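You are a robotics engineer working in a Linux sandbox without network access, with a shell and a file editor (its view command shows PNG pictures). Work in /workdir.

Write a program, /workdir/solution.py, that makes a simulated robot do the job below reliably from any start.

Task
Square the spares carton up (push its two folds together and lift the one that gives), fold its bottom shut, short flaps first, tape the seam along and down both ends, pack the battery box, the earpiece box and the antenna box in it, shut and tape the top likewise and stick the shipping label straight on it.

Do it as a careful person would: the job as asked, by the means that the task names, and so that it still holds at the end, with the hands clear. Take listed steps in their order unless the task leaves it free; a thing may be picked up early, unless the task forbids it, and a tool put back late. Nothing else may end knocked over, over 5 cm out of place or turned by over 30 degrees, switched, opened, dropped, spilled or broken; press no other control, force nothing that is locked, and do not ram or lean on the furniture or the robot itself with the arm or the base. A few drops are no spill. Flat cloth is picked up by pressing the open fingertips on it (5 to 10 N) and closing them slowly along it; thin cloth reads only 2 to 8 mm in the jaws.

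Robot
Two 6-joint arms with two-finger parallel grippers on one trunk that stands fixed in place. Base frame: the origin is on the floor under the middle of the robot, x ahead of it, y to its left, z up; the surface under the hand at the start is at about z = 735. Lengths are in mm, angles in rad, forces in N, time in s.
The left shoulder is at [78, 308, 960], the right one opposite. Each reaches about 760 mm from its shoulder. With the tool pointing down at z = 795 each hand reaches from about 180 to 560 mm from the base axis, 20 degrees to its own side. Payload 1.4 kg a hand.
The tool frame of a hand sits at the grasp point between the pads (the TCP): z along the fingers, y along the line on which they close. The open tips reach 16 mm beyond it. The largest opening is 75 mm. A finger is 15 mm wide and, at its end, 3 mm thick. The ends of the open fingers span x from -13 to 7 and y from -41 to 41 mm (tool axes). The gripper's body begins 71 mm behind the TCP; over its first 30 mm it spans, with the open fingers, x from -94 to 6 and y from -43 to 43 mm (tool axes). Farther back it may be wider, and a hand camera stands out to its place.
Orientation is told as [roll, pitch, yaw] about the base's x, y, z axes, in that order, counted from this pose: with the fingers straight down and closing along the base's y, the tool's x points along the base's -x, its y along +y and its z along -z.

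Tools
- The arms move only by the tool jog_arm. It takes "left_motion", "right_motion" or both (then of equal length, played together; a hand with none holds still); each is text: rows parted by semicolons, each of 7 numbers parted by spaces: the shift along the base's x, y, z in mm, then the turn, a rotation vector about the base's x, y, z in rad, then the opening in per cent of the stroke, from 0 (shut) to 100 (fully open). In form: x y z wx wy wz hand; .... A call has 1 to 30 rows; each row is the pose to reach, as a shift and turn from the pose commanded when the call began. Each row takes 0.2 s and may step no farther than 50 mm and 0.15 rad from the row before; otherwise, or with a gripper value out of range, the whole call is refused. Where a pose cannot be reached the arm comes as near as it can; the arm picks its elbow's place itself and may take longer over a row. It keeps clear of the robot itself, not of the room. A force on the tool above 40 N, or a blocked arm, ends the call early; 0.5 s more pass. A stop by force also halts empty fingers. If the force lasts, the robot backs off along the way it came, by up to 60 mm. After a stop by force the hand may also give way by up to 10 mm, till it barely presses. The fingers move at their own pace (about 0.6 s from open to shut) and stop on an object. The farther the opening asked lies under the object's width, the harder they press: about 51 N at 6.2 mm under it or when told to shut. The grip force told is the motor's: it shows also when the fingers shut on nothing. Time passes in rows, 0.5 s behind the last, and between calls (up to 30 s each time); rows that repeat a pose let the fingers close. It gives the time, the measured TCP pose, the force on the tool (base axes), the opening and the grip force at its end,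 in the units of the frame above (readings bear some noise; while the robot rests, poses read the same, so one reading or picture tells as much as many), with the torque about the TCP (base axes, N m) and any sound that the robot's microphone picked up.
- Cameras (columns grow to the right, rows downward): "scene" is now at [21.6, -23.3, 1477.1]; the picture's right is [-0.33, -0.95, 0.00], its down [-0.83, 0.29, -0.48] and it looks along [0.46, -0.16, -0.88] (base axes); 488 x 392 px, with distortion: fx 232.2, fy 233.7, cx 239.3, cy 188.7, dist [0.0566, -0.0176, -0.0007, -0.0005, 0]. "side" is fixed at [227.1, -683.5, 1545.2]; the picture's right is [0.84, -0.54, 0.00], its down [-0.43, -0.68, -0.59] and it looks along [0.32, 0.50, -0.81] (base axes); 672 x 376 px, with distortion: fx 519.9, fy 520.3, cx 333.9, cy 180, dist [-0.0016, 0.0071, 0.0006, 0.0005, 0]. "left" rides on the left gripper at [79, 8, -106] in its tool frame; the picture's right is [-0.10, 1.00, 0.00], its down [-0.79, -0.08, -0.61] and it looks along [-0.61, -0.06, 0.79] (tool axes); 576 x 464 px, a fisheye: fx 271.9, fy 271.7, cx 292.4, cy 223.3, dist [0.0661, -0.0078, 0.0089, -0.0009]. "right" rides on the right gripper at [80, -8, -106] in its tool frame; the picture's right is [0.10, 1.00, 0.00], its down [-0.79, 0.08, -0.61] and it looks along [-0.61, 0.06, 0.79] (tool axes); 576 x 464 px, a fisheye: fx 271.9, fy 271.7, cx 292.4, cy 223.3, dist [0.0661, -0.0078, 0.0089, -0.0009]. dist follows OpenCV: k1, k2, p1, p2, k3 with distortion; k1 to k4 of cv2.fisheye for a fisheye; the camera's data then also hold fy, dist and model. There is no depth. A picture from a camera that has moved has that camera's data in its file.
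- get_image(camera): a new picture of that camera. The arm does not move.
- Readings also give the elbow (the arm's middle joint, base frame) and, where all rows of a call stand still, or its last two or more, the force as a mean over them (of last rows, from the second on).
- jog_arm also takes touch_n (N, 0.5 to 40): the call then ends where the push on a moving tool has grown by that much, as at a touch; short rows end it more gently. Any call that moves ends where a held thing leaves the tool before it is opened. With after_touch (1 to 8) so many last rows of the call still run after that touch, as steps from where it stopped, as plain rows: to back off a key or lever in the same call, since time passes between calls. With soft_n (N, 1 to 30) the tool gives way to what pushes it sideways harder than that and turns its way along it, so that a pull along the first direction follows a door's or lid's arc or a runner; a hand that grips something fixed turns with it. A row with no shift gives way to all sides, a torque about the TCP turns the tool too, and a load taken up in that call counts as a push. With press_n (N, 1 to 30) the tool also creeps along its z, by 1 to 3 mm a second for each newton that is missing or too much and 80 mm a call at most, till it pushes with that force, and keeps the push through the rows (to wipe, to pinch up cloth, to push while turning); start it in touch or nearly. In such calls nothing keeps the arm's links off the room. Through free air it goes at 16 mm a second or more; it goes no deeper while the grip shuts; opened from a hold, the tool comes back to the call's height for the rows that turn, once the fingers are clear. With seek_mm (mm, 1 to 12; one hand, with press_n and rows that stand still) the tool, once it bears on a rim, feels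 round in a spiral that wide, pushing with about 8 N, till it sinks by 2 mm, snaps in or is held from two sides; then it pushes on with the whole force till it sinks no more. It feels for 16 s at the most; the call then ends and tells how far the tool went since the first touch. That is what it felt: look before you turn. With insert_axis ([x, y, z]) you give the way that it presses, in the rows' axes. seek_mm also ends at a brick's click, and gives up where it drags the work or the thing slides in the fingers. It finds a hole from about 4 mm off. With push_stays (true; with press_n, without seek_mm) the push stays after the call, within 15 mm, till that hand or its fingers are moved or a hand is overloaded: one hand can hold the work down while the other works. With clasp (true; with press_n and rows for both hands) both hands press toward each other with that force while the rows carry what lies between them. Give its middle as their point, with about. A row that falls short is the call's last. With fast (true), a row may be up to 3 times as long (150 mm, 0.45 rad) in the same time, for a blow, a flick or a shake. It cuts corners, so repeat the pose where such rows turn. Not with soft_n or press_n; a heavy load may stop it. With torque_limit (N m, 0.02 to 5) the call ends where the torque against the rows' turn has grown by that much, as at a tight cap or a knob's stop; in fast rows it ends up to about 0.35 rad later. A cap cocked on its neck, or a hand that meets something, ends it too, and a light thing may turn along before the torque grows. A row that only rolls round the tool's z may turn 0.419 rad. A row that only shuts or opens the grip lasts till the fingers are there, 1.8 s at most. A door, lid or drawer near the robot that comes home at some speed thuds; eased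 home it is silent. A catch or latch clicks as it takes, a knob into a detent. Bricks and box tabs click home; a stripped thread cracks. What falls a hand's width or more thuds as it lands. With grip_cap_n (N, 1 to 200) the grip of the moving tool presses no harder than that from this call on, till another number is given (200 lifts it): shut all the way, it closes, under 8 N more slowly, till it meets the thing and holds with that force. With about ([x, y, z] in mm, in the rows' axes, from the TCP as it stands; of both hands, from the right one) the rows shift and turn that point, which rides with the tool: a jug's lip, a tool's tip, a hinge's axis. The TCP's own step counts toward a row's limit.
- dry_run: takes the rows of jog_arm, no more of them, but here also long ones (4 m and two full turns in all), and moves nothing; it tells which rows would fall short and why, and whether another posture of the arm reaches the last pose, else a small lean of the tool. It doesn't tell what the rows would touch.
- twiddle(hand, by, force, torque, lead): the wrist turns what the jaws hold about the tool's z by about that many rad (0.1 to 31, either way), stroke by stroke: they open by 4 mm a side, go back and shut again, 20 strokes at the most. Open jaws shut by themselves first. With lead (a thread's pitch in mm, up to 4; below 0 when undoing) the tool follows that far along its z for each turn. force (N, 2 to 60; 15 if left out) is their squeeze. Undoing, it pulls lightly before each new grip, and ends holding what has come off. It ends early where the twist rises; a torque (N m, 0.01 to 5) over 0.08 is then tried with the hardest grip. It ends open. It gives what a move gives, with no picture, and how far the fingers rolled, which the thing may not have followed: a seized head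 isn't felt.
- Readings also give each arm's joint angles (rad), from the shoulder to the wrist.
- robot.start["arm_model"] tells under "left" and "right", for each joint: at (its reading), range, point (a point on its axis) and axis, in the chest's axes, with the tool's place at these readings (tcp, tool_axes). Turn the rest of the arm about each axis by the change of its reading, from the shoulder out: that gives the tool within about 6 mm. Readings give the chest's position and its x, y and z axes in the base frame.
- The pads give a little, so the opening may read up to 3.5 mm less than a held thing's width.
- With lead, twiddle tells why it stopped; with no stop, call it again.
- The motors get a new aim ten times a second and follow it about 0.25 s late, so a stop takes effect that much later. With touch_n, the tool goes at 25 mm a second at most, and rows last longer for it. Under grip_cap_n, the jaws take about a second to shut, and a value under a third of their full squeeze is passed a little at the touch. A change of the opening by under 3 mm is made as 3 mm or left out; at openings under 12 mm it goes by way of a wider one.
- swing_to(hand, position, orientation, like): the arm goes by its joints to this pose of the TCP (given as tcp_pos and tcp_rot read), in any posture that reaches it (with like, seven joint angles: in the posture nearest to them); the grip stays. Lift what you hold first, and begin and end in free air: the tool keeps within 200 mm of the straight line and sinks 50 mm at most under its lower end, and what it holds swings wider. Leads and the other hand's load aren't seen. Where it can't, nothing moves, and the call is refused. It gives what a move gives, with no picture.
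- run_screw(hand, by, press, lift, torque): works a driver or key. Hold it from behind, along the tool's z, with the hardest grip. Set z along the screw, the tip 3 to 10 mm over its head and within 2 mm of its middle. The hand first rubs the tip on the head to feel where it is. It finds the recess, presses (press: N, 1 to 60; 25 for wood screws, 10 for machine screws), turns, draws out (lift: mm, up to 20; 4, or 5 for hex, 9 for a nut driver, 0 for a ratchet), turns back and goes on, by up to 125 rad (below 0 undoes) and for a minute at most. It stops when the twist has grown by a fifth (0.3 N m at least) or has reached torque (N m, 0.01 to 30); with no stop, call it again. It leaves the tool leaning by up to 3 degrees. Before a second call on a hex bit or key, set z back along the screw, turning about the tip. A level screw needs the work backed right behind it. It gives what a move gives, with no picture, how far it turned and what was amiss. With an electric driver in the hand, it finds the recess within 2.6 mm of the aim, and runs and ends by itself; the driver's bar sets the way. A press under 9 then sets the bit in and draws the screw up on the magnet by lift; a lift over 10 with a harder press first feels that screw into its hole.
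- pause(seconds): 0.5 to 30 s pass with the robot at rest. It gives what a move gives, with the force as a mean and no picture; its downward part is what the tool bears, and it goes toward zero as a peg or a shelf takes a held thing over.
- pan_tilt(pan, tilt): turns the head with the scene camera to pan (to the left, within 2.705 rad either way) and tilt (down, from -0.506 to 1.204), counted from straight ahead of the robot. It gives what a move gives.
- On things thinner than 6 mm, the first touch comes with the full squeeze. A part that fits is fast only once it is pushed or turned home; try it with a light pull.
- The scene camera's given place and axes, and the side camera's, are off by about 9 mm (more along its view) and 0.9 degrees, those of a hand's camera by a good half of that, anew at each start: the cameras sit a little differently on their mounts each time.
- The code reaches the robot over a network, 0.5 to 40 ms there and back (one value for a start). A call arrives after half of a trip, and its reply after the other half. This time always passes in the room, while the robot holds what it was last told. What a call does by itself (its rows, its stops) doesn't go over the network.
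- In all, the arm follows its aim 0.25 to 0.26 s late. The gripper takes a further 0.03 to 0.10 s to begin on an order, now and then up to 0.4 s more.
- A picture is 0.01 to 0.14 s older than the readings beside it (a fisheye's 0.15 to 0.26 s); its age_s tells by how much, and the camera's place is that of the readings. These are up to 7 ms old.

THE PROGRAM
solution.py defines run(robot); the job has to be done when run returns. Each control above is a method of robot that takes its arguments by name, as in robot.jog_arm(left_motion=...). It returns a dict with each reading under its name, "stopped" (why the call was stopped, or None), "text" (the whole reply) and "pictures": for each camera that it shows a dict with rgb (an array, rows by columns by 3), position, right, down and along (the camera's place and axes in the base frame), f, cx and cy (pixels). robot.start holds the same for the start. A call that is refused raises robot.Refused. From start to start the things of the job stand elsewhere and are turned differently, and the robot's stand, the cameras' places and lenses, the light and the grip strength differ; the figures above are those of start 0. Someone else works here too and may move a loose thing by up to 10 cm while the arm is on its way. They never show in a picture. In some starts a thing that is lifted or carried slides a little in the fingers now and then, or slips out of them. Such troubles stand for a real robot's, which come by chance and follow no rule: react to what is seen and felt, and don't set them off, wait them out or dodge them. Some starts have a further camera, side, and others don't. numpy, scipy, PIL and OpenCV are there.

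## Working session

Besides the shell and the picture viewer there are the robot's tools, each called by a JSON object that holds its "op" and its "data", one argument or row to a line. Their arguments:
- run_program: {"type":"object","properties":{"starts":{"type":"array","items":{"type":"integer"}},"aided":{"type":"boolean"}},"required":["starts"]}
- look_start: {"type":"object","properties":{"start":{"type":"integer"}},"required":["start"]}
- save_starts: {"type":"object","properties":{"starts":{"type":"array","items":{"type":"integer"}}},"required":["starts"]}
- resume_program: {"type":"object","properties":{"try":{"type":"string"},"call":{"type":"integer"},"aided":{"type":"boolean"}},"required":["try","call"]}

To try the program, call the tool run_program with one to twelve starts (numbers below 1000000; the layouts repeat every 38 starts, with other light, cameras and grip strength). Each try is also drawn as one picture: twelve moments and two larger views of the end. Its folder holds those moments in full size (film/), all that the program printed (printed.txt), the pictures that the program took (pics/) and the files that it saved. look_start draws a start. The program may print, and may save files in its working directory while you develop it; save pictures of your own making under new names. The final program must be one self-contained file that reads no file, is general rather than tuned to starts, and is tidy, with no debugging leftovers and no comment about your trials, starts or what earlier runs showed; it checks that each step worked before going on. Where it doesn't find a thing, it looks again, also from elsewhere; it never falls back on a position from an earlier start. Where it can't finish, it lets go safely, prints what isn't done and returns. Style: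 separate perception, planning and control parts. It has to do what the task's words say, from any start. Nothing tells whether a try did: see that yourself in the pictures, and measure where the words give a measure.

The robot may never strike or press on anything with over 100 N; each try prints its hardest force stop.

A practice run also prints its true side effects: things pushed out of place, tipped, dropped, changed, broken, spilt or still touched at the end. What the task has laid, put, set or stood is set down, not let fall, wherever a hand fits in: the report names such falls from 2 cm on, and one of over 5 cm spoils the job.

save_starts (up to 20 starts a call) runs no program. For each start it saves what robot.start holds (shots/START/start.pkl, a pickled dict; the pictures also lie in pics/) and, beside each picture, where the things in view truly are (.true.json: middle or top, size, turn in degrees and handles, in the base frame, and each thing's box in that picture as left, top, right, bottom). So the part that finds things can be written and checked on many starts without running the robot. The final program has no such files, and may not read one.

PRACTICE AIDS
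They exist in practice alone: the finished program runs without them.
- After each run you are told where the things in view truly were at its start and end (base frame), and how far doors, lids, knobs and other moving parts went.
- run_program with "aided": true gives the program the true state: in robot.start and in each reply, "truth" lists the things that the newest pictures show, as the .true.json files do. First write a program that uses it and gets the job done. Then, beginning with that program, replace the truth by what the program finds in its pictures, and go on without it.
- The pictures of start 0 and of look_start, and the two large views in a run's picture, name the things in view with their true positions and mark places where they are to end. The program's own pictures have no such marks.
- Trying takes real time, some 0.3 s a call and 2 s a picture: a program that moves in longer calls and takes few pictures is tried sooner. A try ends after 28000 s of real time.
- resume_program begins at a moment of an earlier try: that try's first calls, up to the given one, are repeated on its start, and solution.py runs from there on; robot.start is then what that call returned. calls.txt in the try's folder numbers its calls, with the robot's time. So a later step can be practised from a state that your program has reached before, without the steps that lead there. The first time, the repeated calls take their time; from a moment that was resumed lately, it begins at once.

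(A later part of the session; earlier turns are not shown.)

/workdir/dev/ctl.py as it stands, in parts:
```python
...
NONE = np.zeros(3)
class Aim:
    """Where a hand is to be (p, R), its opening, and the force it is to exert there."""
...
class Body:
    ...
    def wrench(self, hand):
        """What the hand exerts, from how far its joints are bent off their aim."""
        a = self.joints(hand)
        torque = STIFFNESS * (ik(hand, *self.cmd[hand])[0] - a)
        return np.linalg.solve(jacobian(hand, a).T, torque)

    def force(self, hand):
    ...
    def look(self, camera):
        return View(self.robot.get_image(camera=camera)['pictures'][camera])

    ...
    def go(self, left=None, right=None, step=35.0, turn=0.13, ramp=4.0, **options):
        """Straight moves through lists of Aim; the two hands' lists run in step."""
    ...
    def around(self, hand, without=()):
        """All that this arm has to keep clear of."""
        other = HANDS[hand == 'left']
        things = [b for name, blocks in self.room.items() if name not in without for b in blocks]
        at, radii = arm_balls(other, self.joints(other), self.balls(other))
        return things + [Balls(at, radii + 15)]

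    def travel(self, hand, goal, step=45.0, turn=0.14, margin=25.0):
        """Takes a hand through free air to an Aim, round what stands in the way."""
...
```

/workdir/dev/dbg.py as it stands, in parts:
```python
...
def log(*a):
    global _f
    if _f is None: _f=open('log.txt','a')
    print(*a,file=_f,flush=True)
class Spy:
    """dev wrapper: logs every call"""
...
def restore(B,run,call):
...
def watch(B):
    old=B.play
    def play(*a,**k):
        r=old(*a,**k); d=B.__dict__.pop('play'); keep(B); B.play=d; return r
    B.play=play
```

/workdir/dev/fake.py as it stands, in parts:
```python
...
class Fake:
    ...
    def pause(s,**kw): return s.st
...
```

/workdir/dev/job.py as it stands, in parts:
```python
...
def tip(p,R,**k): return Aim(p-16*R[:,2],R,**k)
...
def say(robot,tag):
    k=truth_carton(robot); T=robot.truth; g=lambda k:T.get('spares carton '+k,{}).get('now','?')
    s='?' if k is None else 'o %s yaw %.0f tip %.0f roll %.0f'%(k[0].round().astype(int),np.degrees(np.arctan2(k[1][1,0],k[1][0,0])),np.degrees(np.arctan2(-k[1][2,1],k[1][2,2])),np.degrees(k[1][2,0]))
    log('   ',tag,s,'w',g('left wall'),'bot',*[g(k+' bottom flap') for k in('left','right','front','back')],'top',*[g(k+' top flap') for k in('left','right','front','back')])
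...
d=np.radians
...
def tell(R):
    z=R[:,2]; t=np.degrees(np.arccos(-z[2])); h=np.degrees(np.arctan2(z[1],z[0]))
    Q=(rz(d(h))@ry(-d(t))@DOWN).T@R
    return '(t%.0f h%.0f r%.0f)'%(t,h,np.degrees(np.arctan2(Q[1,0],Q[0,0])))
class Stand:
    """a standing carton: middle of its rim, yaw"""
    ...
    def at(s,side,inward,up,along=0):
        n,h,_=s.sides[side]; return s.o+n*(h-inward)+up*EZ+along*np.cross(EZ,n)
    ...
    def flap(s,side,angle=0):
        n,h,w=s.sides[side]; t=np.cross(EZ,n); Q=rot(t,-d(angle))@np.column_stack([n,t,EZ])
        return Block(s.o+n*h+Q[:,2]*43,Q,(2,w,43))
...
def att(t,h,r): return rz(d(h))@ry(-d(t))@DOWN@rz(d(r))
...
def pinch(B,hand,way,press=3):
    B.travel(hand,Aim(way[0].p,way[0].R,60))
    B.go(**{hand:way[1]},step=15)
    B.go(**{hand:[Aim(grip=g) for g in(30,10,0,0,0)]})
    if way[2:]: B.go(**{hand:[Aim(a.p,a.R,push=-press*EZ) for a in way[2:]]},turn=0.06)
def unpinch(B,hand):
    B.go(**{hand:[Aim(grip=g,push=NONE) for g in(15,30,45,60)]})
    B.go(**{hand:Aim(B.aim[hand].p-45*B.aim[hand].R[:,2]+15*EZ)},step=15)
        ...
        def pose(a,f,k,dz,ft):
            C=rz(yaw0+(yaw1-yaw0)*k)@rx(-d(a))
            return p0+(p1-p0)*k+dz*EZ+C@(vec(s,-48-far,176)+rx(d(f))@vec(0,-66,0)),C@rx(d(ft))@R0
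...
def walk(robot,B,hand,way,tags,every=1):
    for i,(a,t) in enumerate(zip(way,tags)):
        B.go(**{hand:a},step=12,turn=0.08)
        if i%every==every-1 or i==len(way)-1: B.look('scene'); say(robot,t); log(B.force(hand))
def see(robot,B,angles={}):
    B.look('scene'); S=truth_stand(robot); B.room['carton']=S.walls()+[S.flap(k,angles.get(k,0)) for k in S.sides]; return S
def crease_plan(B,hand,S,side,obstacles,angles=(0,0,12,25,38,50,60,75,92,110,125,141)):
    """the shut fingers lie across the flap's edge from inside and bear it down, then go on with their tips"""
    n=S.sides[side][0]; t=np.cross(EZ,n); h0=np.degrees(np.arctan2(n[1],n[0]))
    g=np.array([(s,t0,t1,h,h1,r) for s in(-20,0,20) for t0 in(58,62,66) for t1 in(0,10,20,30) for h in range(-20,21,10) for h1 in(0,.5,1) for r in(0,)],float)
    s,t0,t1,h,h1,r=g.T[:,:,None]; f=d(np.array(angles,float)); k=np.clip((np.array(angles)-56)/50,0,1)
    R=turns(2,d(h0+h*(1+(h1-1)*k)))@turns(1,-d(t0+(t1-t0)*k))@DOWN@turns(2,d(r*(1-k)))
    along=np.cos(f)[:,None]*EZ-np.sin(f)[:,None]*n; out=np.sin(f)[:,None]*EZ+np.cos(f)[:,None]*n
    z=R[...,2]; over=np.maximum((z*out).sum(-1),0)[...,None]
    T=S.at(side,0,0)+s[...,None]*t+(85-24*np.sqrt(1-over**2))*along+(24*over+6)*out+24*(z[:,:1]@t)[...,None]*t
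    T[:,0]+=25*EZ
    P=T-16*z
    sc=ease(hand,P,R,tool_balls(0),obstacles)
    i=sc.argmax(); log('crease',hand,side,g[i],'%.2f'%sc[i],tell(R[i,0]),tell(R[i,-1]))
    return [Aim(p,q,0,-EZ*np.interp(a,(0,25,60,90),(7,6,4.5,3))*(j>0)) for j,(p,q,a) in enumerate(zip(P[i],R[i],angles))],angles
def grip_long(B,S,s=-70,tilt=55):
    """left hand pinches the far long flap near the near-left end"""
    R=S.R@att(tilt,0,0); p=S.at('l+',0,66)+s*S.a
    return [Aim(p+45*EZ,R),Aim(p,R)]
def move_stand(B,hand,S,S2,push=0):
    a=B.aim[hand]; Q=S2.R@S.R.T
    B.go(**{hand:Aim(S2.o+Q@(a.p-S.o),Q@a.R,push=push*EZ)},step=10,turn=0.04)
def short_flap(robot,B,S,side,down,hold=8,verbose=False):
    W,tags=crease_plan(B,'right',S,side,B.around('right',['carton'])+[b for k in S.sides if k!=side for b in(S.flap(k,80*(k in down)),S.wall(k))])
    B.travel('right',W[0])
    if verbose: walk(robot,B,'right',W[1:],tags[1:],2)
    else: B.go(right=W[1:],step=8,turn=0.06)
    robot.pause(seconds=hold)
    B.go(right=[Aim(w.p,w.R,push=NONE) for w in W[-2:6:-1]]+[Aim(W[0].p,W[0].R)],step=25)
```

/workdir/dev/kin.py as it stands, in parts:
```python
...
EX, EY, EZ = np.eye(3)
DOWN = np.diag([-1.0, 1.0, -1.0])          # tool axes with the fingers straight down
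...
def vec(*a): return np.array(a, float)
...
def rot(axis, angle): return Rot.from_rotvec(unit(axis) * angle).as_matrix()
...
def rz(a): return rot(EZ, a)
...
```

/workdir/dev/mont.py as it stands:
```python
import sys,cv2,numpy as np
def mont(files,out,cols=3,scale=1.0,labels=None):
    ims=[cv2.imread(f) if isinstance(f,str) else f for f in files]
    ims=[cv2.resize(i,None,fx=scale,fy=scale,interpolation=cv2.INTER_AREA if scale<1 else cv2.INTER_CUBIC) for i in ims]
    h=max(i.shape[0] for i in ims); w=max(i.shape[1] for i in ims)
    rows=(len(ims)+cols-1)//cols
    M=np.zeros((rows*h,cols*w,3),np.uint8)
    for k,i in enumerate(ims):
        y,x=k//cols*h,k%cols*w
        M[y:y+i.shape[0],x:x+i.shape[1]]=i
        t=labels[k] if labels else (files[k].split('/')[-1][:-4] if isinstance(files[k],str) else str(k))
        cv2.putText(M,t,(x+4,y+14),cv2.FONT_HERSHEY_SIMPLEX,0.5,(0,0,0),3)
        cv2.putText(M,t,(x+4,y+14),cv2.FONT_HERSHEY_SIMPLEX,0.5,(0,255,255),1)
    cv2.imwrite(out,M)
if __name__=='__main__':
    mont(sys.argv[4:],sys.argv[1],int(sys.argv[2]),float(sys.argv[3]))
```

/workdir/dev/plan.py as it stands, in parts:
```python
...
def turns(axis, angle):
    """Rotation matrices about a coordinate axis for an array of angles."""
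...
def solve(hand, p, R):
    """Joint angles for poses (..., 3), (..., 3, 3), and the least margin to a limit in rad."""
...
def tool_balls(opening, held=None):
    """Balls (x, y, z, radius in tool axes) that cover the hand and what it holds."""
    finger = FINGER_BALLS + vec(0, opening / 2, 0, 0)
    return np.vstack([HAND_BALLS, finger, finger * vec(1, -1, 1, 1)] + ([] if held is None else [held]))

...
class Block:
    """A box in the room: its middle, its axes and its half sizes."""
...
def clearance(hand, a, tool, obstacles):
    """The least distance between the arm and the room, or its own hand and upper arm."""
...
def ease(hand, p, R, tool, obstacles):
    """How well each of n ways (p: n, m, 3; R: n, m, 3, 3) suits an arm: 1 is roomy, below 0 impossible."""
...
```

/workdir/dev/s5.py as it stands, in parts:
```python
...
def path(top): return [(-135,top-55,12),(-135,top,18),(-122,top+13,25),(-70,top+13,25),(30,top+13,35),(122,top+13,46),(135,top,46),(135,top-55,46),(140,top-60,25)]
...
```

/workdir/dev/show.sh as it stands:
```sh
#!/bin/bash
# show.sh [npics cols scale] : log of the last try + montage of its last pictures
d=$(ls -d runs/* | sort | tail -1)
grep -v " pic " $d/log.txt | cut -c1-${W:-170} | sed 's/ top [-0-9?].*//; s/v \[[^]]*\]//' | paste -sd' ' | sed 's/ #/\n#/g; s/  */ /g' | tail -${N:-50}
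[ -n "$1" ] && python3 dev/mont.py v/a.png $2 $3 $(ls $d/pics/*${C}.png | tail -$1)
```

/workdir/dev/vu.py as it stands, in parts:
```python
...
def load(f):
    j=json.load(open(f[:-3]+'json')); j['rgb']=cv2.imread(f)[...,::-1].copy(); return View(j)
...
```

```bash
cd /workdir; W=190 C=side N=100 dev/show.sh 1 1 1.2 | sed 's/ tip 90 roll -\?0//'
```

```text
restore err 0.3000000000000007
#131 t198 L [462 -11 986] F[ 5 -2 8] w2.8 0 o [ 466 -122 873] yaw -37 tip 90 roll 1 w 87.9 bot 78.8 78.5 0.3 1.5 [ 0.5 -1.4 -7.1] M 0.07
#133 t199 L [457 -19 985] F[1 1 6] w2.8 8 o [ 465 -125 872] yaw -38 w 89.2 bot 78.8 78.7 0.3 8.5 [-0.2 -1.3 -7.5] M 0.28
#135 t200 L [449 -27 984] F[1 2 8] w3.0 16 o [ 461 -130 871] yaw -38 w 89.9 bot 78.9 79.0 0.3 13.1 [-1.6 -1.7 -9.6] M 1.08
#137 t202 L [440 -44 986] F[-2 4 9] w3.7 24 o [ 452 -143 872] yaw -39 tip 88 roll 0 w 89.9 bot 79.2 79.4 0.3 13.8 [ -0.8 -0.8 -12.4] M 1.88
#139 t203 L [432 -57 991] F[-1 3 13] w4.6 32 o [ 446 -152 874] yaw -40 tip 86 roll 0 w 89.9 bot 79.6 79.8 0.3 14.5 [ 4.1 -4.8 -14.3] M 2.62
#141 t205 L [432 -68 993] F[-5 6 15] w7.4 40 o [ 446 -161 876] yaw -40 tip 84 roll 0 w 89.9 bot 80.1 80.3 0.3 15.4 [ 3.1 -4.1 -15.7] M 2.98
#143 t206 L [428 -79 997] F[-3 5 17] w10.8 50 o [ 449 -166 878] yaw -38 tip 82 roll 0 w 89.9 bot 80.8 81.0 0.3 16.6 [ 4.4 -3.9 -18.4] M 3.39
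```

```bash
cd /workdir
python3 - <<'E'
s=open('dev/job.py').read()
s=s.replace("92,110,125,141)):","92,110,128,145,160)):").replace("for t1 in(0,10,20,30) for h in range(-20","for t1 in(20,25,30) for h in range(-20")
s=s.replace("S.flap(k,80*(k in down))","S.flap(k,115*(k in down))").replace("np.interp(a,(0,25,60,90),(7,6,4.5,3))*(j>0)","np.interp(a,(0,25,60,90),(7,6,4.5,3))*(j>0)*(a<91)-out[j]*3*(a>91)")
s=s.replace("hold=8,verbose=False):","hold=8,verbose=False,skip=False):").replace("    B.travel('right',W[0])\n    if verbose","    B.travel('right',W[0])\n    if skip: W=W[:1]+[Aim(W[7].p+25*EZ,W[7].R,0,NONE)]*6+W[7:]\n    if verbose")
open('dev/job.py','w').write(s)
E
cat > solution.py <<'E'
import sys
sys.path.insert(0,'/workdir/dev')
from job import *
def run(robot):
    robot=Spy(robot); B=Body(robot); restore(B,'041',121); watch(B)
    A={'s+':80,'s-':80}; S=see(robot,B,A)
    for side,o in(('s-','s+'),('s+','s-')):
        short_flap(robot,B,S,side,[o],skip=True); S=see(robot,B,A); say(robot,'free')
    B.travel('right',Aim(vec(420,-380,1020),att(35,0,0),0))
    pinch(B,'left',grip_long(B,S)); S=see(robot,B,A); say(robot,'pinched')
    move_stand(B,'left',S,Stand(465,-125,920,d(-37)),0.6); B.go(left=Aim(push=-2*EZ)); S=see(robot,B,A); say(robot,'turned')
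    a=B.aim['left']; n=S.sides['l+'][0]; t=np.cross(EZ,n); h=S.at('l+',0,4)
    B.point['left']=a.R.T@(h+t*((a.p-h)@t)-a.p)
    for f in(0,10,20,30,40,50,60):
        Q=rot(t,-d(f))
        B.go(left=Aim(h+Q@(a.p-h),Q@a.R,push=-6*EZ),turn=0.04); B.look('scene'); say(robot,f)
        w=B.wrench('left'); p=B.pose('left')[0]; log(w[:3],'M %.2f'%(-(w[3:]+np.cross(p-h,w[:3]))@t/1000))
    B.look('side')
E
python3 dev/fake.py 041 121;  grep -E "^(pinch|fold|crease)" /tmp/fk/log.txt
```

```text
fake ok
crease right s- [  0.  66.  20. -20.   1.   0.] 0.85 (t66 h103 r0) (t20 h103 r0)
crease right s+ [ 0. 58. 25. 10.  1.  0.] 1.22 (t58 h-47 r0) (t25 h-47 r0)
```

{"op": "resume_program", "data": {
  "try": "041_start14",
  "call": 121,
  "aided": true
}}

```text
start 14: the program ran to its end; ended at 254 s after 36 calls; force stops 0; side effects: ship carton back bottom is still touched; ship carton front bottom is still touched; picture: runs/043_start14/film.png
truly, at the start (base frame, mm): spares carton middle [450.0, -95.0, 737.0], turned -90.0 degrees; battery box middle [361.0, 78.0, 749.0], turned -26.0 degrees; spares carton inside top [405.0, -95.0, 823.0], turned -90.0 degrees; earpiece box middle [301.0, 179.0, 751.0], turned 46.0 degrees; antenna box middle [401.0, 253.0, 748.0], turned -83.0 degrees; shipping label middle [600.0, 150.0, 810.0], turned -90.0 degrees; spares carton front bottom flap middle [356.0, -95.0, 737.0], turned to 0.0 degrees (shut 90.0, open 0.0); spares carton left bottom flap middle [360.0, -60.0, 744.0], turned to 0.0 degrees (shut 90.0, open 0.0); spares carton back bottom flap middle [356.0, -265.0, 747.0], turned to 0.0 degrees (shut 90.0, open 0.0); spares carton left wall middle [450.0, -60.0, 744.0], turned to 2.0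 degrees (shut 90.0, open 0.0); spares carton right bottom flap middle [360.0, -300.0, 740.0], turned to -0.0 degrees (shut 90.0, open 0.0); spares carton back wall middle [450.0, -265.0, 747.0], turned to 178.0 degrees (shut 90.0, open 0.0); spares carton right wall middle [450.0, -300.0, 740.0], turned to 2.0 degrees (shut 90.0, open 0.0); label feeder middle [626.0, 150.0, 772.0], turned -90.0 degrees; spares carton left top flap middle [540.0, -60.0, 744.0], turned to 0.0 degrees (shut 90.0, open 0.0); spares carton front top flap middle [544.0, -95.0, 737.0], turned to 0.0 degrees (shut 90.0, open 0.0)
truly, at the end (base frame, mm): spares carton middle [412.0, -195.0, 871.0], turned -38.0 degrees; battery box middle [359.0, 92.0, 749.0], turned -17.0 degrees; earpiece box middle [301.0, 179.0, 751.0], turned 46.0 degrees; shipping label middle [600.0, 150.0, 810.0], turned -90.0 degrees; spares carton left bottom flap middle [403.0, -78.0, 920.0], turned to 87.8 degrees (shut 90.0, open 0.0); spares carton back bottom flap middle [496.0, -87.0, 945.0], turned to 57.9 degrees (shut 90.0, open 0.0); spares carton left wall middle [369.0, -52.0, 871.0], turned to 89.8 degrees (shut 90.0, open 0.0); spares carton back wall middle [519.0, -58.0, 871.0], turned to 90.1 degrees (shut 90.0, open 0.0); spares carton front bottom flap middle [408.0, -200.0, 965.0], turned to -8.3 degrees (shut 90.0, open 0.0); spares carton right bottom flap middle [527.0, -175.0, 920.0], turned to 87.9 degrees (shut 90.0, open 0.0); spares carton left top flap middle [370.0, -52.0, 782.0], turned to 1.2 degrees (shut 90.0, open 0.0); spares carton back top flap middle [518.0, -59.0, 778.0], turned to 1.1 degrees (shut 90.0, open 0.0); spares carton right wall middle [561.0, -201.0, 871.0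], turned to 89.8 degrees (shut 90.0, open 0.0); spares carton front top flap middle [412.0, -195.0, 778.0], turned to -0.1 degrees (shut 90.0, open 0.0); spares carton right top flap middle [561.0, -202.0, 782.0], turned to -0.0 degrees (shut 90.0, open 0.0); red tape gun middle [464.0, -516.0, 764.0], turned 10.0 degrees
truly, parts that move: spares carton front bottom flap turns from 90 (shut) to 0 (open) degrees: 0 at the start, -8.3 to 0.3 on the way, -8.3 at the end; spares carton left bottom flap turns from 90 (shut) to 0 (open) degrees: 0 at the start, -2.1 to 141.9 on the way, 87.8 at the end; spares carton back bottom flap turns from 90 (shut) to 0 (open) degrees: 0 at the start, 0 to 57.9 on the way, 57.9 at the end; spares carton left wall turns from 90 (shut) to 0 (open) degrees: 2 at the start, 2 to 90.1 on the way, 89.8 at the end; spares carton right bottom flap turns from 90 (shut) to 0 (open) degrees: -0 at the start, -0 to 139.6 on the way, 87.9 at the end; spares carton back wall turns from 90 (shut) to 0 (open) degrees: 178 at the start, 89.8 to 178 on the way, 90.1 at the end; spares carton right wall turns from 90 (shut) to 0 (open) degrees: 2 at the start, 2 to 90.1 on the way, 89.8 at the end; spares carton left top flap turns from 90 (shut) to 0 (open) degrees: 0 at the start, 0 to 1.3 on the way, 1.2 at the end
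```

```bash
cd /workdir; W=190 C=side N=100 dev/show.sh 1 1 1.2 | sed 's/ tip 90 roll -\?0//'
```

```text
restore err 0.20000000000004547 crease right s- [ 0. 66. 20. -20. 1. 0.] 0.85 (t66 h103 r0) (t20 h103 r0)
#123 t182 R [ 385 -7 1021] F[6 0 1] w0.0 
#124 t189 R [422 -69 917] F[2 0 3] w0.0 
#125 t191 R [405 -35 885] F[ 2 -1 2] w0.0 
#126 t200 pause {'seconds': 8} 
#127 t203 R [ 384 -8 1021] F[ 3 -1 -1] w0.0 free o [ 445 -100 871] yaw -57 w 88.5 bot 84.9 78.5 0.3 1.1 crease right s+ [ 0. 58. 25. 10. 1. 0.] 1.14 (t58 h-47 r-0) (t25 h-47 r0)
#129 t209 R [ 517 -210 1027] F[1 1 1] w0.0 
#130 t216 R [ 477 -153 908] F[0 1 3] w0.0 
#131 t217 R [ 502 -181 890] F[0 1 3] w0.0 
#132 t226 pause {'seconds': 8} 
#133 t229 R [ 518 -212 1020] F[-5 -3 -2] w0.0 free o [ 462 -122 871] yaw -55 w 87.7 bot 84.8 87.4 0.3 1.1
#135 t234 R [ 420 -381 1018] F[ 3 -1 3] w0.0 
#136 t237 L [ 491 -12 1031] F[-7 3 -3] w44.6 
#137 t239 L [494 -14 990] F[ 3 -2 2] w44.6 
#138 t241 L [493 -15 989] F[1 0 0] w2.8 pinched o [ 462 -122 871] yaw -55 w 87.8 bot 84.8 87.3 0.3 1.5
#140 t243 L [464 -12 989] F[-2 1 0] w2.8 
#141 t244 L [464 -11 988] F[-4 3 1] w2.8 turned o [ 466 -124 872] yaw -38 w 88.0 bot 84.8 83.9 0.3 1.6
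#143 t244 L [462 -11 987] F[ 5 -3 7] w2.8 0 o [ 466 -123 872] yaw -38 w 87.9 bot 84.8 83.4 0.3 1.6 [-1.1 -0.3 -7.2] M 0.08
#145 t246 L [456 -20 986] F[0 2 6] w2.8 10 o [ 465 -125 872] yaw -38 w 88.6 bot 84.8 83.6 0.3 10.1 [-1.9 -0.7 -7.4] M 0.48
#147 t248 L [447 -29 983] F[0 1 7] w2.8 20 o [ 464 -126 872] yaw -38 w 89.4 bot 84.8 84.0 0.3 19.1 [ 1.5 -4.3 -6.7] M 0.76
#149 t249 L [441 -39 979] F[0 2 8] w2.8 30 o [ 464 -128 871] yaw -38 w 90.0 bot 84.9 84.7 0.3 28.5 [ 0.4 -2.1 -8. ] M 0.85
#151 t251 L [435 -46 972] F[0 3 7] w2.8 40 o [ 464 -127 872] yaw -38 w 90.1 bot 86.6 86.1 0.3 39.2 [ 3.1 -5.4 -6.6] M 0.69
#153 t252 L [432 -54 964] F[-2 2 8] w2.8 50 o [ 465 -126 871] yaw -38 w 89.9 bot 87.2 87.3 0.3 49.3 [ 0.2 -0. -8.2] M 0.79
#155 t254 L [429 -58 955] F[-1 0 10] w3.0 60 o [ 465 -126 871] yaw -38 w 89.8 bot 87.8 87.9 -8.3 57.9 [ 1.3 -2.4 -9.2] M 1.51
```

```bash
cd /workdir
python3 - <<'E'
s=open('dev/job.py').read()
s=s.replace("*(j>0)*(a<91)-out[j]*3*(a>91)","*(j>0)")
s+='''
def long_plan(B,S,side,obstacles,angles=(0,0,10,20,32,45,57,70,82,92)):
    """the left hand's shut fingers lie aslant across the long flap's edge and bear it down"""
    n=S.sides[side][0]; t=S.a; sign=np.sign(n@S.b); h0=np.degrees(np.arctan2(t[1],t[0]))
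    g=np.array([(s,t0,t1,h,h1) for s in(-85,-65,-45,-25) for t0 in(66,70,74,78) for t1 in(30,40,50) for h in(30,40,50,60) for h1 in(0,.5,1)],float)
    g=g[np.tan(d(g[:,1]))*np.sin(d(g[:,3]))>np.tan(d(58))]
    s,t0,t1,h,h1=g.T[:,:,None]; f=d(np.array(angles,float)); k=np.clip((np.array(angles)-50)/40,0,1)
    R=turns(2,d(h0+sign*h*(1+(h1-1)*k)))@turns(1,-d(t0+(t1-t0)*k))@DOWN
    along=np.cos(f)[:,None]*EZ-np.sin(f)[:,None]*n; out=np.sin(f)[:,None]*EZ+np.cos(f)[:,None]*n
    z=R[...,2]; over=np.maximum((z*out).sum(-1)/np.sqrt(1-(z@t)**2),0)[...,None]
    T=S.at(side,0,4)+s[...,None]*t+(85-22*np.sqrt(1-over**2))*along+(22*over+6)*out+22*((z[:,:1]@t)/np.sqrt(1-(z[:,:1]@t)**2))[...,None]*t
    T[:,0]+=25*EZ
    P=T-16*z
    sc=ease('left',P,R,tool_balls(0),obstacles)
    i=sc.argmax(); log('long',side,g[i],'%.2f'%sc[i],tell(R[i,0]),tell(R[i,-1]))
    return [Aim(p,q,0,(-EZ*np.interp(a,(0,25,60,90),(10,11,8,6))-n*np.interp(a,(0,10,20,45),(0,3,3,0)))*(j>0)) for j,(p,q,a) in enumerate(zip(P[i],R[i],angles))],angles
def hold_both(S,s=-70,tilt=55,push=12):
    R=S.R@att(tilt,0,0); p=S.o+s*S.a+10*EZ
    return [tip(p+70*EZ,R,grip=100,push=NONE),tip(p+35*EZ,R,grip=100,push=-3*EZ),tip(p,R,grip=100,push=-push*EZ)]
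'''
open('dev/job.py','w').write(s)
E
cat > solution.py <<'E'
import sys
sys.path.insert(0,'/workdir/dev')
from job import *
def run(robot):
    robot=Spy(robot); B=Body(robot); restore(B,'043',141); watch(B)
    unpinch(B,'left')
    A={'s+':90,'s-':90}; S=see(robot,B,A)
    for side,o in(('l+','l-'),('l-','l+')):
        lid=Block(S.o-90*EZ,S.R,(124,89,80))
        W,tags=long_plan(B,S,side,B.around('left',['carton'])+[S.flap(o,A.get(o,0)),lid])
        B.travel('left',W[0]); walk(robot,B,'left',W[1:],tags[1:],2)
        robot.pause(seconds=3)
        B.go(left=[Aim(w.p,w.R,push=NONE) for w in W[-2:5:-1]]+[Aim(W[5].p+50*EZ)],step=25)
        A[side]=54; S=see(robot,B,A); say(robot,'free')
    W=hold_both(S); B.travel('left',W[0]); walk(robot,B,'left',W[1:],(1,2))
    B.look('side')
E
python3 dev/fake.py 043 141;  grep -E "^(pinch|fold|crease|long)" /tmp/fk/log.txt
```

```text
fake ok
long l+ [-85.  74.  40.  30.   0.] 0.72 (t74 h-8 r-0) (t40 h-38 r0)
long l- [-85.  66.  40.  50.   0.] 0.53 (t66 h-88 r0) (t40 h-38 r0)
```

{"op": "resume_program", "data": {
  "try": "043_start14",
  "call": 141,
  "aided": true
}}

```text
start 14: the program ran to its end; ended at 289 s after 45 calls; force stops 0; side effects: ship carton back bottom is still touched; ship carton front bottom is still touched; picture: runs/044_start14/film.png
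truly, at the start (base frame, mm): spares carton middle [450.0, -95.0, 737.0], turned -90.0 degrees; battery box middle [361.0, 78.0, 749.0], turned -26.0 degrees; spares carton inside top [405.0, -95.0, 823.0], turned -90.0 degrees; earpiece box middle [301.0, 179.0, 751.0], turned 46.0 degrees; antenna box middle [401.0, 253.0, 748.0], turned -83.0 degrees; shipping label middle [600.0, 150.0, 810.0], turned -90.0 degrees; spares carton front bottom flap middle [356.0, -95.0, 737.0], turned to 0.0 degrees (shut 90.0, open 0.0); spares carton left bottom flap middle [360.0, -60.0, 744.0], turned to 0.0 degrees (shut 90.0, open 0.0); spares carton back bottom flap middle [356.0, -265.0, 747.0], turned to 0.0 degrees (shut 90.0, open 0.0); spares carton left wall middle [450.0, -60.0, 744.0], turned to 2.0 degrees (shut 90.0, open 0.0); spares carton right bottom flap middle [360.0, -300.0, 740.0], turned to -0.0 degrees (shut 90.0, open 0.0); spares carton back wall middle [450.0, -265.0, 747.0], turned to 178.0 degrees (shut 90.0, open 0.0); spares carton right wall middle [450.0, -300.0, 740.0], turned to 2.0 degrees (shut 90.0, open 0.0); label feeder middle [626.0, 150.0, 772.0], turned -90.0 degrees; spares carton left top flap middle [540.0, -60.0, 744.0], turned to 0.0 degrees (shut 90.0, open 0.0); spares carton front top flap middle [544.0, -95.0, 737.0], turned to 0.0 degrees (shut 90.0, open 0.0)
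truly, at the end (base frame, mm): spares carton middle [434.0, -168.0, 871.0], turned -43.0 degrees; battery box middle [359.0, 92.0, 749.0], turned -17.0 degrees; spares carton inside top [492.0, -104.0, 916.0], turned -43.0 degrees; earpiece box middle [301.0, 179.0, 751.0], turned 46.0 degrees; antenna box middle [401.0, 253.0, 748.0], turned -83.0 degrees; shipping label middle [600.0, 150.0, 810.0], turned -90.0 degrees; spares carton left bottom flap middle [434.0, -50.0, 919.0], turned to 89.3 degrees (shut 90.0, open 0.0); spares carton left wall middle [403.0, -21.0, 871.0], turned to 90.2 degrees (shut 90.0, open 0.0); spares carton front bottom flap middle [463.0, -137.0, 930.0], turned to 79.2 degrees (shut 90.0, open 0.0); spares carton back bottom flap middle [522.0, -71.0, 928.0], turned to 82.7 degrees (shut 90.0, open 0.0); spares carton back wall middle [551.0, -39.0, 871.0], turned to 89.8 degrees (shut 90.0, open 0.0); spares carton right bottom flap middle [550.0, -157.0, 919.0], turned to 89.3 degrees (shut 90.0, open 0.0); spares carton left top flap middle [403.0, -22.0, 782.0], turned to 1.2 degrees (shut 90.0, open 0.0); spares carton front top flap middle [434.0, -168.0, 778.0], turned to -0.6 degrees (shut 90.0, open 0.0); spares carton back top flap middle [550.0, -40.0, 778.0], turned to 1.2 degrees (shut 90.0, open 0.0); spares carton right wall middle [582.0, -186.0, 871.0], turned to 90.2 degrees (shut 90.0, open 0.0)
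truly, parts that move: spares carton front bottom flap turns from 90 (shut) to 0 (open) degrees: 0 at the start, -0.5 to 79.2 on the way, 79.2 at the end; spares carton left bottom flap turns from 90 (shut) to 0 (open) degrees: 0 at the start, 0 to 141.9 on the way, 89.3 at the end; spares carton back bottom flap turns from 90 (shut) to 0 (open) degrees: 0 at the start, -0.4 to 88.9 on the way, 82.7 at the end; spares carton left wall turns from 90 (shut) to 0 (open) degrees: 2 at the start, 2 to 90.5 on the way, 90.2 at the end; spares carton right bottom flap turns from 90 (shut) to 0 (open) degrees: -0 at the start, -0 to 139.6 on the way, 89.3 at the end; spares carton back wall turns from 90 (shut) to 0 (open) degrees: 178 at the start, 89.5 to 178 on the way, 89.8 at the end; spares carton right wall turns from 90 (shut) to 0 (open) degrees: 2 at the start, 2 to 90.5 on the way, 90.2 at the end; spares carton left top flap turns from 90 (shut) to 0 (open) degrees: 0 at the start, 0 to 1.2 on the way, 1.2 at the end
```

```bash
cd /workdir; W=190 C=side N=100 dev/show.sh 1 1 1.2 | sed 's/ tip 90 roll -\?0//'
```

```text
restore err 0.30000000000001137
#142 t245 L [462 -12 987] F[2 0 1] w44.4 
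#143 t246 L [ 434 9 1028] F[ 2 -2 0] w44.4 long l+ [-85. 74. 40. 30. 0.5] 0.72 (t74 h-8 r0) (t40 h-23 r-0)
#145 t250 L [ 478 -2 1025] F[-4 4 0] w0.0 
#146 t251 L [ 477 1 1004] F[-3 1 13] w0.0 
#147 t252 L [ 466 -15 1003] F[ 0 4 11] w0.0 10 o [ 466 -127 871] yaw -37 w 88.4 bot 84.7 83.5 0.3 8.0 [ 1.3 -2.9 -11. ]
#149 t253 L [ 458 -24 1002] F[-2 6 12] w0.0 
#150 t254 L [449 -36 998] F[ 0 2 12] w0.0 32 o [ 464 -131 871] yaw -38 w 89.8 bot 84.7 84.4 0.3 25.1 [ 1.9 -2.5 -11.7]
#152 t255 L [446 -40 996] F[-2 4 12] w0.0 
#153 t256 L [430 -56 955] F[-2 2 6] w0.0 57 o [ 468 -127 871] yaw -38 w 89.9 bot 88.4 88.4 0.3 66.4 [-1.7 0.7 -6.1]
#155 t257 L [430 -57 951] F[-1 4 5] w0.0 
#156 t259 L [433 -59 947] F[-3 5 5] w0.0 82 o [ 467 -128 871] yaw -38 w 89.9 bot 89.0 89.0 0.3 77.9 [-1.1 -1.3 -6.4]
#158 t260 L [433 -65 939] F[ 3 -2 5] w0.0 92 o [ 467 -128 871] yaw -38 w 90.0 bot 89.7 89.7 0.3 88.9 [-1. -0.6 -5.9]
#160 t263 pause {'seconds': 3} 
#161 t266 L [ 440 -52 1028] F[-1 1 -1] w0.0 free o [ 467 -128 871] yaw -38 w 89.9 bot 87.3 87.3 0.3 49.9 long l- [-85. 74. 40. 30. 0.] 0.53 (t74 h-68 r0) (t40 h-38 r0)
#163 t270 L [ 352 -170 1028] F[-5 4 -1] w0.0 
#164 t271 L [ 346 -168 1003] F[-3 2 13] w0.0 
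#165 t272 L [ 359 -156 1002] F[-3 -1 12] w0.0 10 o [ 470 -127 871] yaw -38 w 90.3 bot 87.6 86.9 7.2 49.2 [ 3.3 -1.7 -11.5]
#167 t273 L [ 367 -146 999] F[-4 0 12] w0.0 
#168 t274 L [ 376 -134 994] F[-3 2 12] w0.0 32 o [ 472 -126 871] yaw -38 w 90.5 bot 87.7 86.8 24.9 49.2 [ 2.5 -1.7 -11.5]
#170 t275 L [ 386 -113 953] F[ 1 -1 8] w0.0 
#171 t276 L [ 387 -111 953] F[0 0 5] w0.0 57 o [ 470 -128 871] yaw -37 w 89.7 bot 88.3 88.1 62.6 49.2 [-0.1 1.9 -6.3]
#173 t277 L [ 387 -114 955] F[-4 1 6] w0.0 
#174 t278 L [ 391 -121 954] F[-1 -3 6] w0.0 82 o [ 473 -125 871] yaw -37 w 89.7 bot 88.3 88.1 63.4 49.2 [ 1.6 2.2 -6.9]
#176 t279 L [ 394 -127 952] F[-6 3 5] w0.0 92 o [ 473 -124 871] yaw -37 w 89.8 bot 88.3 88.1 63.3 49.2 [ 2.2 1.8 -7.7]
#178 t283 pause {'seconds': 3} 
#179 t285 L [ 389 -123 1027] F[-3 4 -3] w0.0 free o [ 493 -103 871] yaw -42 w 90.2 bot 87.5 87.0 35.6 49.2
#181 t287 L [ 430 -49 1009] F[ 2 -2 1] w74.8 
#182 t288 L [429 -49 979] F[ 2 -3 4] w75.0 1 o [ 493 -103 871] yaw -42 w 90.2 bot 87.7 87.3 43.0 52.7 [ 1.8 -0.9 -4.6]
#184 t289 L [426 -48 938] F[-1 -1 11] w75.0 2 o [ 492 -104 871] yaw -43 w 90.2 bot 89.3 89.3 79.2 82.7 [ 1.2 0.2 -12.7]
```

```bash
cd /workdir
cat > dev/tape.py <<'E'
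from job import *
ROLLER=vec(140,-49.5,0); GRIP_AT=vec(-54,-17,-4); GUN_MIDDLE=vec(33,-5,0)
GUN_BALLS=np.array([(31,7.5,0,58),(140,-49.5,15,14),(140,-49.5,-15,14),(120,-35,15,18),(120,-35,-15,18),(92,-25,0,30),(-90,-17,0,18),(-115,-17,0,18),(-140,-17,0,18)],float)
def grasp_axes(tilt,roll): return att(tilt,0,roll)
def hold_gun(B,GR):
    loc=lambda p:(p-GRIP_AT)@GR
    B.load['right']=(5.4,loc(GUN_MIDDLE)); B.point['right']=loc(ROLLER); B.held['right']=np.c_[loc(GUN_BALLS[:,:3]),GUN_BALLS[:,3]]
def drop_gun(B):
    B.load['right']=(0.0,NONE); B.point['right']=NONE; B.held['right']=None
def gun_axes(heading,phi):
    s,c=np.sin(d(phi)),np.cos(d(phi))
    return rz(heading)@np.column_stack([(s,0,-c),(c,0,s),(0,-1,0)])
def gun_aim(S,GR,s,z,phi,push=None,n=0):
    G=S.R@gun_axes(0,phi)
    return Aim(S.o+s*S.a+n*S.b+z*EZ+G@(GRIP_AT-ROLLER),G@GR,0,push)
def gun_now(B,S,GR):
    p,R=B.pose('right'); G=S.R.T@R@GR.T
    return (S.R.T@(p-S.o)+G@(ROLLER-GRIP_AT)).round(),round(np.degrees(np.arctan2(G[0,0],-G[2,0])))
def gun_true(robot,S):
    T=robot.truth['red tape gun']; c=S.R.T@(vec(*T['centre'])-S.o); h=S.R.T@(vec(*T['handles'][0])-S.o)-c
    phi=np.arctan2(-h[0],h[2])-np.arctan2(17,93); s,k=np.sin(phi),np.cos(phi)
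    return (c+140*vec(s,0,-k)-49.5*vec(k,0,s)+vec(0,-h[1]*140/93,0)).round(),round(np.degrees(phi)),'n',c[1].round(),h[1].round()
def take_gun(B,c,yaw,GR):
    G=rz(yaw); p=c+G@GRIP_AT; R=G@GR
    B.travel('right',Aim(p+70*EZ,R,60)); B.go(right=Aim(p),step=15); B.go(right=[Aim(grip=g) for g in(40,30,0,0,0)])
    hold_gun(B,GR); B.go(right=Aim(p+30*EZ),step=10)
def put_gun(B,c,yaw,GR):
    G=rz(yaw); p=c+G@GRIP_AT; R=G@GR
    B.go(right=Aim(p+30*EZ,R),step=25,turn=0.1); B.go(right=Aim(p),step=10); drop_gun(B); B.go(right=[Aim()]+[Aim(grip=g) for g in(30,45,60)]); B.go(right=Aim(p+70*EZ),step=25)
E
cat > dev/t1.py <<'E'
import os; os.chdir('/tmp/w')
from tape import *
table=[Block((700, 0, 700), np.eye(3), (500, 1200, 35))]
way=[(160,-50,12),(137,-50,12),(137,0,18),(123,19,30),(0,19,35),(-123,19,42),(-137,0,46),(-137,-50,46),(-137,-50,25)]
for rim in(920,836):
 for x,y,yaw in((470,-125,-37),(492,-104,-43),(470,-125,-50),(470,-125,-58),(440,-125,-37),(470,-125,-25)):
  S=Stand(x,y,rim,d(yaw)); out=[]
  for tilt in(5,15,25,35):
    GR=grasp_axes(tilt,180); W=[gun_aim(S,GR,*w) for w in way]
    a,m=solve('right',np.array([w.p for w in W]),np.array([w.R for w in W]))
    out.append('%d: %.2f@%d c%.0f'%(tilt,m.min(),m.argmin(),clearance('right',a,tool_balls(22),table).min()))
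  print(rim,x,y,yaw,*out,sep=' | ')
for tilt in(15,25):
  print([(yaw,round(float(ik('right',vec(414,-542,760),rz(d(yaw))@grasp_axes(tilt,180))[1]),2),round(float(ik('right',vec(414,-542,830),rz(d(yaw))@grasp_axes(tilt,180))[1]),2)) for yaw in(20,30,40,50,60)])
E
python3 dev/t1.py
```

```text
920 | 470 | -125 | -37 | 5: 0.40@7 c41 | 15: 0.55@7 c19 | 25: 0.71@0 c8 | 35: 0.41@0 c8
920 | 492 | -104 | -43 | 5: 0.63@7 c51 | 15: 0.78@7 c43 | 25: 0.73@0 c41 | 35: 0.40@0 c43
920 | 470 | -125 | -50 | 5: 0.66@8 c40 | 15: 0.78@6 c35 | 25: 0.67@6 c36 | 35: 0.60@6 c40
920 | 470 | -125 | -58 | 5: 0.78@7 c56 | 15: 0.67@6 c50 | 25: 0.58@6 c50 | 35: 0.53@6 c50
920 | 440 | -125 | -37 | 5: 0.38@7 c19 | 15: 0.53@7 c-7 | 25: 0.72@7 c-22 | 35: 0.64@0 c-22
920 | 470 | -125 | -25 | 5: 0.21@7 c67 | 15: 0.34@7 c60 | 25: 0.32@0 c42 | 35: 0.06@0 c14
836 | 470 | -125 | -37 | 5: 0.20@7 c33 | 15: 0.37@7 c19 | 25: 0.52@7 c8 | 35: 0.70@7 c8
836 | 492 | -104 | -43 | 5: 0.30@7 c44 | 15: 0.60@8 c43 | 25: 0.77@8 c41 | 35: 0.71@6 c43
836 | 470 | -125 | -50 | 5: 0.33@7 c40 | 15: 0.61@8 c35 | 25: 0.67@6 c36 | 35: 0.60@6 c39
836 | 470 | -125 | -58 | 5: 0.43@7 c47 | 15: 0.67@6 c50 | 25: 0.58@6 c49 | 35: 0.53@6 c51
836 | 440 | -125 | -37 | 5: 0.20@7 c17 | 15: 0.35@7 c-7 | 25: 0.51@7 c-22 | 35: 0.66@6 c-22
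836 | 470 | -125 | -25 | 5: 0.00@7 c29 | 15: 0.10@7 c31 | 25: 0.24@7 c24 | 35: 0.40@7 c14
[(20, 0.03, 0.03), (30, 0.23, 0.23), (40, 0.41, 0.41), (50, 0.59, 0.59), (60, 0.68, 0.49)]
[(20, 0.07, 0.07), (30, 0.28, 0.28), (40, 0.47, 0.47), (50, 0.66, 0.57), (60, 0.6, 0.42)]
```

```bash
cd /workdir; cat > solution.py <<'E'
import sys
sys.path.insert(0,'/workdir/dev')
from tape import *
def run(robot):
    robot=Spy(robot); B=Body(robot); restore(B,'044',184); watch(B)
    A={'s+':90,'s-':90,'l+':85,'l-':85}; S=see(robot,B,A)
    W=hold_both(S,push=18); B.go(left=[Aim(W[1].p,W[1].R,60,NONE),Aim(W[1].p,grip=60),Aim(W[2].p,push=W[2].push)],step=12)
    B.look('right'); S=see(robot,B,A); say(robot,'held')
    T=robot.truth['red tape gun']; c=vec(*T['centre']); yaw=d(T['yaw']); G0=grasp_axes(20,0); GR=grasp_axes(18,180)
    take_gun(B,c,yaw,G0)
    y2=d(42); c2=c+(rz(yaw)-rz(y2))@GRIP_AT; put_gun(B,c2,y2,G0)
    B.look('scene'); B.look('right'); T=robot.truth['red tape gun']; log(c2,T)
    take_gun(B,vec(*T['centre']),d(T['yaw']),GR); B.go(right=Aim(B.aim['right'].p+130*EZ))
    B.look('scene'); log(robot.truth['red tape gun'])
    B.travel('right',gun_aim(S,GR,175,-48,12))
    def at(*w,**k):
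        B.go(right=gun_aim(S,GR,*w,**k),step=8,turn=0.05); B.look('scene')
        log('   ',w,gun_now(B,S,GR),gun_true(robot,S),S.R.T@B.force('right')); say(robot,'')
    at(160,-48,12); B.look('side')
E
python3 dev/fake.py 044 184; tail -3 /tmp/fk/log.txt
```

```text
#197 pic scene
#198 pic right
[ 442.5 -493.4  764. ] {'name': 'red tape gun', 'centre': [464, -516, 764], 'yaw': 10, 'tilt': 0}Traceback (most recent call last):
  File "/workdir/dev/fake.py", line 44, in <module>
    runpy.run_path('/workdir/solution.py')['run'](Fake(st)); print('fake ok')
    ~~~~~~~~~~~~~~~~~~~~~~~~~~~~~~~~~~~~~~~~~~~~~^^^^^^^^^^
  File "/workdir/solution.py", line 13, in run
    take_gun(B,vec(*T['centre']),d(T['yaw']),GR); B.go(right=Aim(B.aim['right'].p+130*EZ))
    ~~~~~~~~^^^^^^^^^^^^^^^^^^^^^^^^^^^^^^^^^^^^
  File "/workdir/dev/tape.py", line 25, in take_gun
    B.travel('right',Aim(p+70*EZ,R,60)); B.go(right=Aim(p),step=15); B.go(right=[Aim(grip=g) for g in(40,30,0,0,0)])
    ~~~~~~~~^^^^^^^^^^^^^^^^^^^^^^^^^^^
  File "/workdir/dev/ctl.py", line 122, in travel
    self.command(hand, goal)
    ~~~~~~~~~~~~^^^^^^^^^^^^
  File "/workdir/dev/ctl.py", line 55, in command
    raise RuntimeError('%s out of reach %s %s %.2f' % (hand, aim.p, np.degrees(a), margin))
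RuntimeError: right out of reach [ 413.8 -542.1  830. ] [-44.6  28.8  19.8  30.7 -14.6 126.8] -0.15
```

```bash
cd /workdir; sed -i "s/    take_gun(B,vec(\*T\['centre'\]),d(T\['yaw'\]),GR)/    take_gun(B,c2,y2,GR)/" solution.py; python3 dev/fake.py 044 184 | tail -5
```

```text
Traceback (most recent call last):
  File "/workdir/dev/fake.py", line 44, in <module>
    runpy.run_path('/workdir/solution.py')['run'](Fake(st)); print('fake ok')
    ~~~~~~~~~~~~~~~~~~~~~~~~~~~~~~~~~~~~~~~~~~~~~^^^^^^^^^^
  File "/workdir/solution.py", line 19, in run
    at(160,-48,12); B.look('side')
    ~~^^^^^^^^^^^^
  File "/workdir/solution.py", line 18, in at
    log('   ',w,gun_now(B,S,GR),gun_true(robot,S),S.R.T@B.force('right')); say(robot,'')
                                ~~~~~~~~^^^^^^^^^
  File "/workdir/dev/tape.py", line 20, in gun_true
    T=robot.truth['red tape gun']; c=S.R.T@(vec(*T['centre'])-S.o); h=S.R.T@(vec(*T['handles'][0])-S.o)-c
                                                                                  ~^^^^^^^^^^^
KeyError: 'handles'
```

```bash
cd /workdir; sed -i "s/^def gun_true(robot,S):/def gun_true(robot,S):\n    if 'handles' not in robot.truth['red tape gun']: return '?'/" dev/tape.py
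cat >> solution.py <<'E'
    P=lambda s,z:s*S.a+z*EZ
    at(137,-48,12,push=P(-4,0)); at(137,-25,14,push=P(-4,0)); at(137,0,18,push=P(-4,0)); B.look('side')
    at(133,14,24,push=P(-4,-4)); at(123,19,30,push=P(-1,-7)); at(90,19,33,push=P(-1,-7));  at(50,19,35,push=P(-1,-7)); B.look('side'); B.look('left')
E
python3 dev/fake.py 044 184 | tail -5
```

```text
fake ok
```

{"op": "resume_program", "data": {
  "try": "044_start14",
  "call": 184,
  "aided": true
}}

```text
start 14: the program ran to its end; ended at 336 s after 42 calls; force stops 0; side effects: ship carton front bottom is still touched; ship gun is still touched; picture: runs/045_start14/film.png
truly, at the start (base frame, mm): spares carton middle [450.0, -95.0, 737.0], turned -90.0 degrees; battery box middle [361.0, 78.0, 749.0], turned -26.0 degrees; spares carton inside top [405.0, -95.0, 823.0], turned -90.0 degrees; earpiece box middle [301.0, 179.0, 751.0], turned 46.0 degrees; antenna box middle [401.0, 253.0, 748.0], turned -83.0 degrees; shipping label middle [600.0, 150.0, 810.0], turned -90.0 degrees; spares carton front bottom flap middle [356.0, -95.0, 737.0], turned to 0.0 degrees (shut 90.0, open 0.0); spares carton left bottom flap middle [360.0, -60.0, 744.0], turned to 0.0 degrees (shut 90.0, open 0.0); spares carton back bottom flap middle [356.0, -265.0, 747.0], turned to 0.0 degrees (shut 90.0, open 0.0); spares carton left wall middle [450.0, -60.0, 744.0], turned to 2.0 degrees (shut 90.0, open 0.0); spares carton right bottom flap middle [360.0, -300.0, 740.0], turned to -0.0 degrees (shut 90.0, open 0.0); spares carton back wall middle [450.0, -265.0, 747.0], turned to 178.0 degrees (shut 90.0, open 0.0); spares carton right wall middle [450.0, -300.0, 740.0], turned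 to 2.0 degrees (shut 90.0, open 0.0); label feeder middle [626.0, 150.0, 772.0], turned -90.0 degrees; spares carton left top flap middle [540.0, -60.0, 744.0], turned to 0.0 degrees (shut 90.0, open 0.0); spares carton front top flap middle [544.0, -95.0, 737.0], turned to 0.0 degrees (shut 90.0, open 0.0)
truly, at the end (base frame, mm): spares carton middle [428.0, -161.0, 871.0], turned -48.0 degrees; battery box middle [359.0, 92.0, 749.0], turned -17.0 degrees; spares carton inside top [492.0, -102.0, 917.0], turned -48.0 degrees; earpiece box middle [301.0, 179.0, 751.0], turned 46.0 degrees; antenna box middle [401.0, 253.0, 748.0], turned -83.0 degrees; shipping label middle [600.0, 150.0, 810.0], turned -90.0 degrees; spares carton left bottom flap middle [438.0, -41.0, 919.0], turned to 89.0 degrees (shut 90.0, open 0.0); red tape gun middle [529.0, -166.0, 1046.0], turned -60.0 degrees; spares carton left wall middle [408.0, -10.0, 871.0], turned to 92.1 degrees (shut 90.0, open 0.0); spares carton front bottom flap middle [457.0, -134.0, 937.0], turned to 70.2 degrees (shut 90.0, open 0.0); spares carton back bottom flap middle [526.0, -61.0, 952.0], turned to 50.0 degrees (shut 90.0, open 0.0); spares carton right bottom flap middle [541.0, -159.0, 921.0], turned to 89.3 degrees (shut 90.0, open 0.0); spares carton back wall middle [552.0, -39.0, 874.0], turned to 87.9 degrees (shut 90.0, open 0.0); spares carton left top flap middle [410.0, -10.0, 782.0], turned to 1.2 degrees (shut 90.0, open 0.0); spares carton front top flap middle [436.0, -155.0, 778.0], turned to 9.9 degrees (shut 90.0, open 0.0); spares carton right wall middle [573.0, -190.0, 874.0], turned to 92.1 degrees (shut 90.0, open 0.0)
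truly, parts that move: spares carton front bottom flap turns from 90 (shut) to 0 (open) degrees: 0 at the start, -0.5 to 79.2 on the way, 70.2 at the end; spares carton left bottom flap turns from 90 (shut) to 0 (open) degrees: 0 at the start, 0 to 89.7 on the way, 89 at the end; spares carton back bottom flap turns from 90 (shut) to 0 (open) degrees: 0 at the start, -0.4 to 88.9 on the way, 50 at the end; spares carton left wall turns from 90 (shut) to 0 (open) degrees: 2 at the start, 2 to 92.1 on the way, 92.1 at the end; spares carton right bottom flap turns from 90 (shut) to 0 (open) degrees: -0 at the start, -0 to 89.7 on the way, 89.3 at the end; spares carton back wall turns from 90 (shut) to 0 (open) degrees: 178 at the start, 87.8 to 178 on the way, 87.9 at the end; spares carton right wall turns from 90 (shut) to 0 (open) degrees: 2 at the start, 2 to 92.1 on the way, 92.1 at the end; spares carton left top flap turns from 90 (shut) to 0 (open) degrees: 0 at the start, 0 to 1.2 on the way, 1.2 at the end
```

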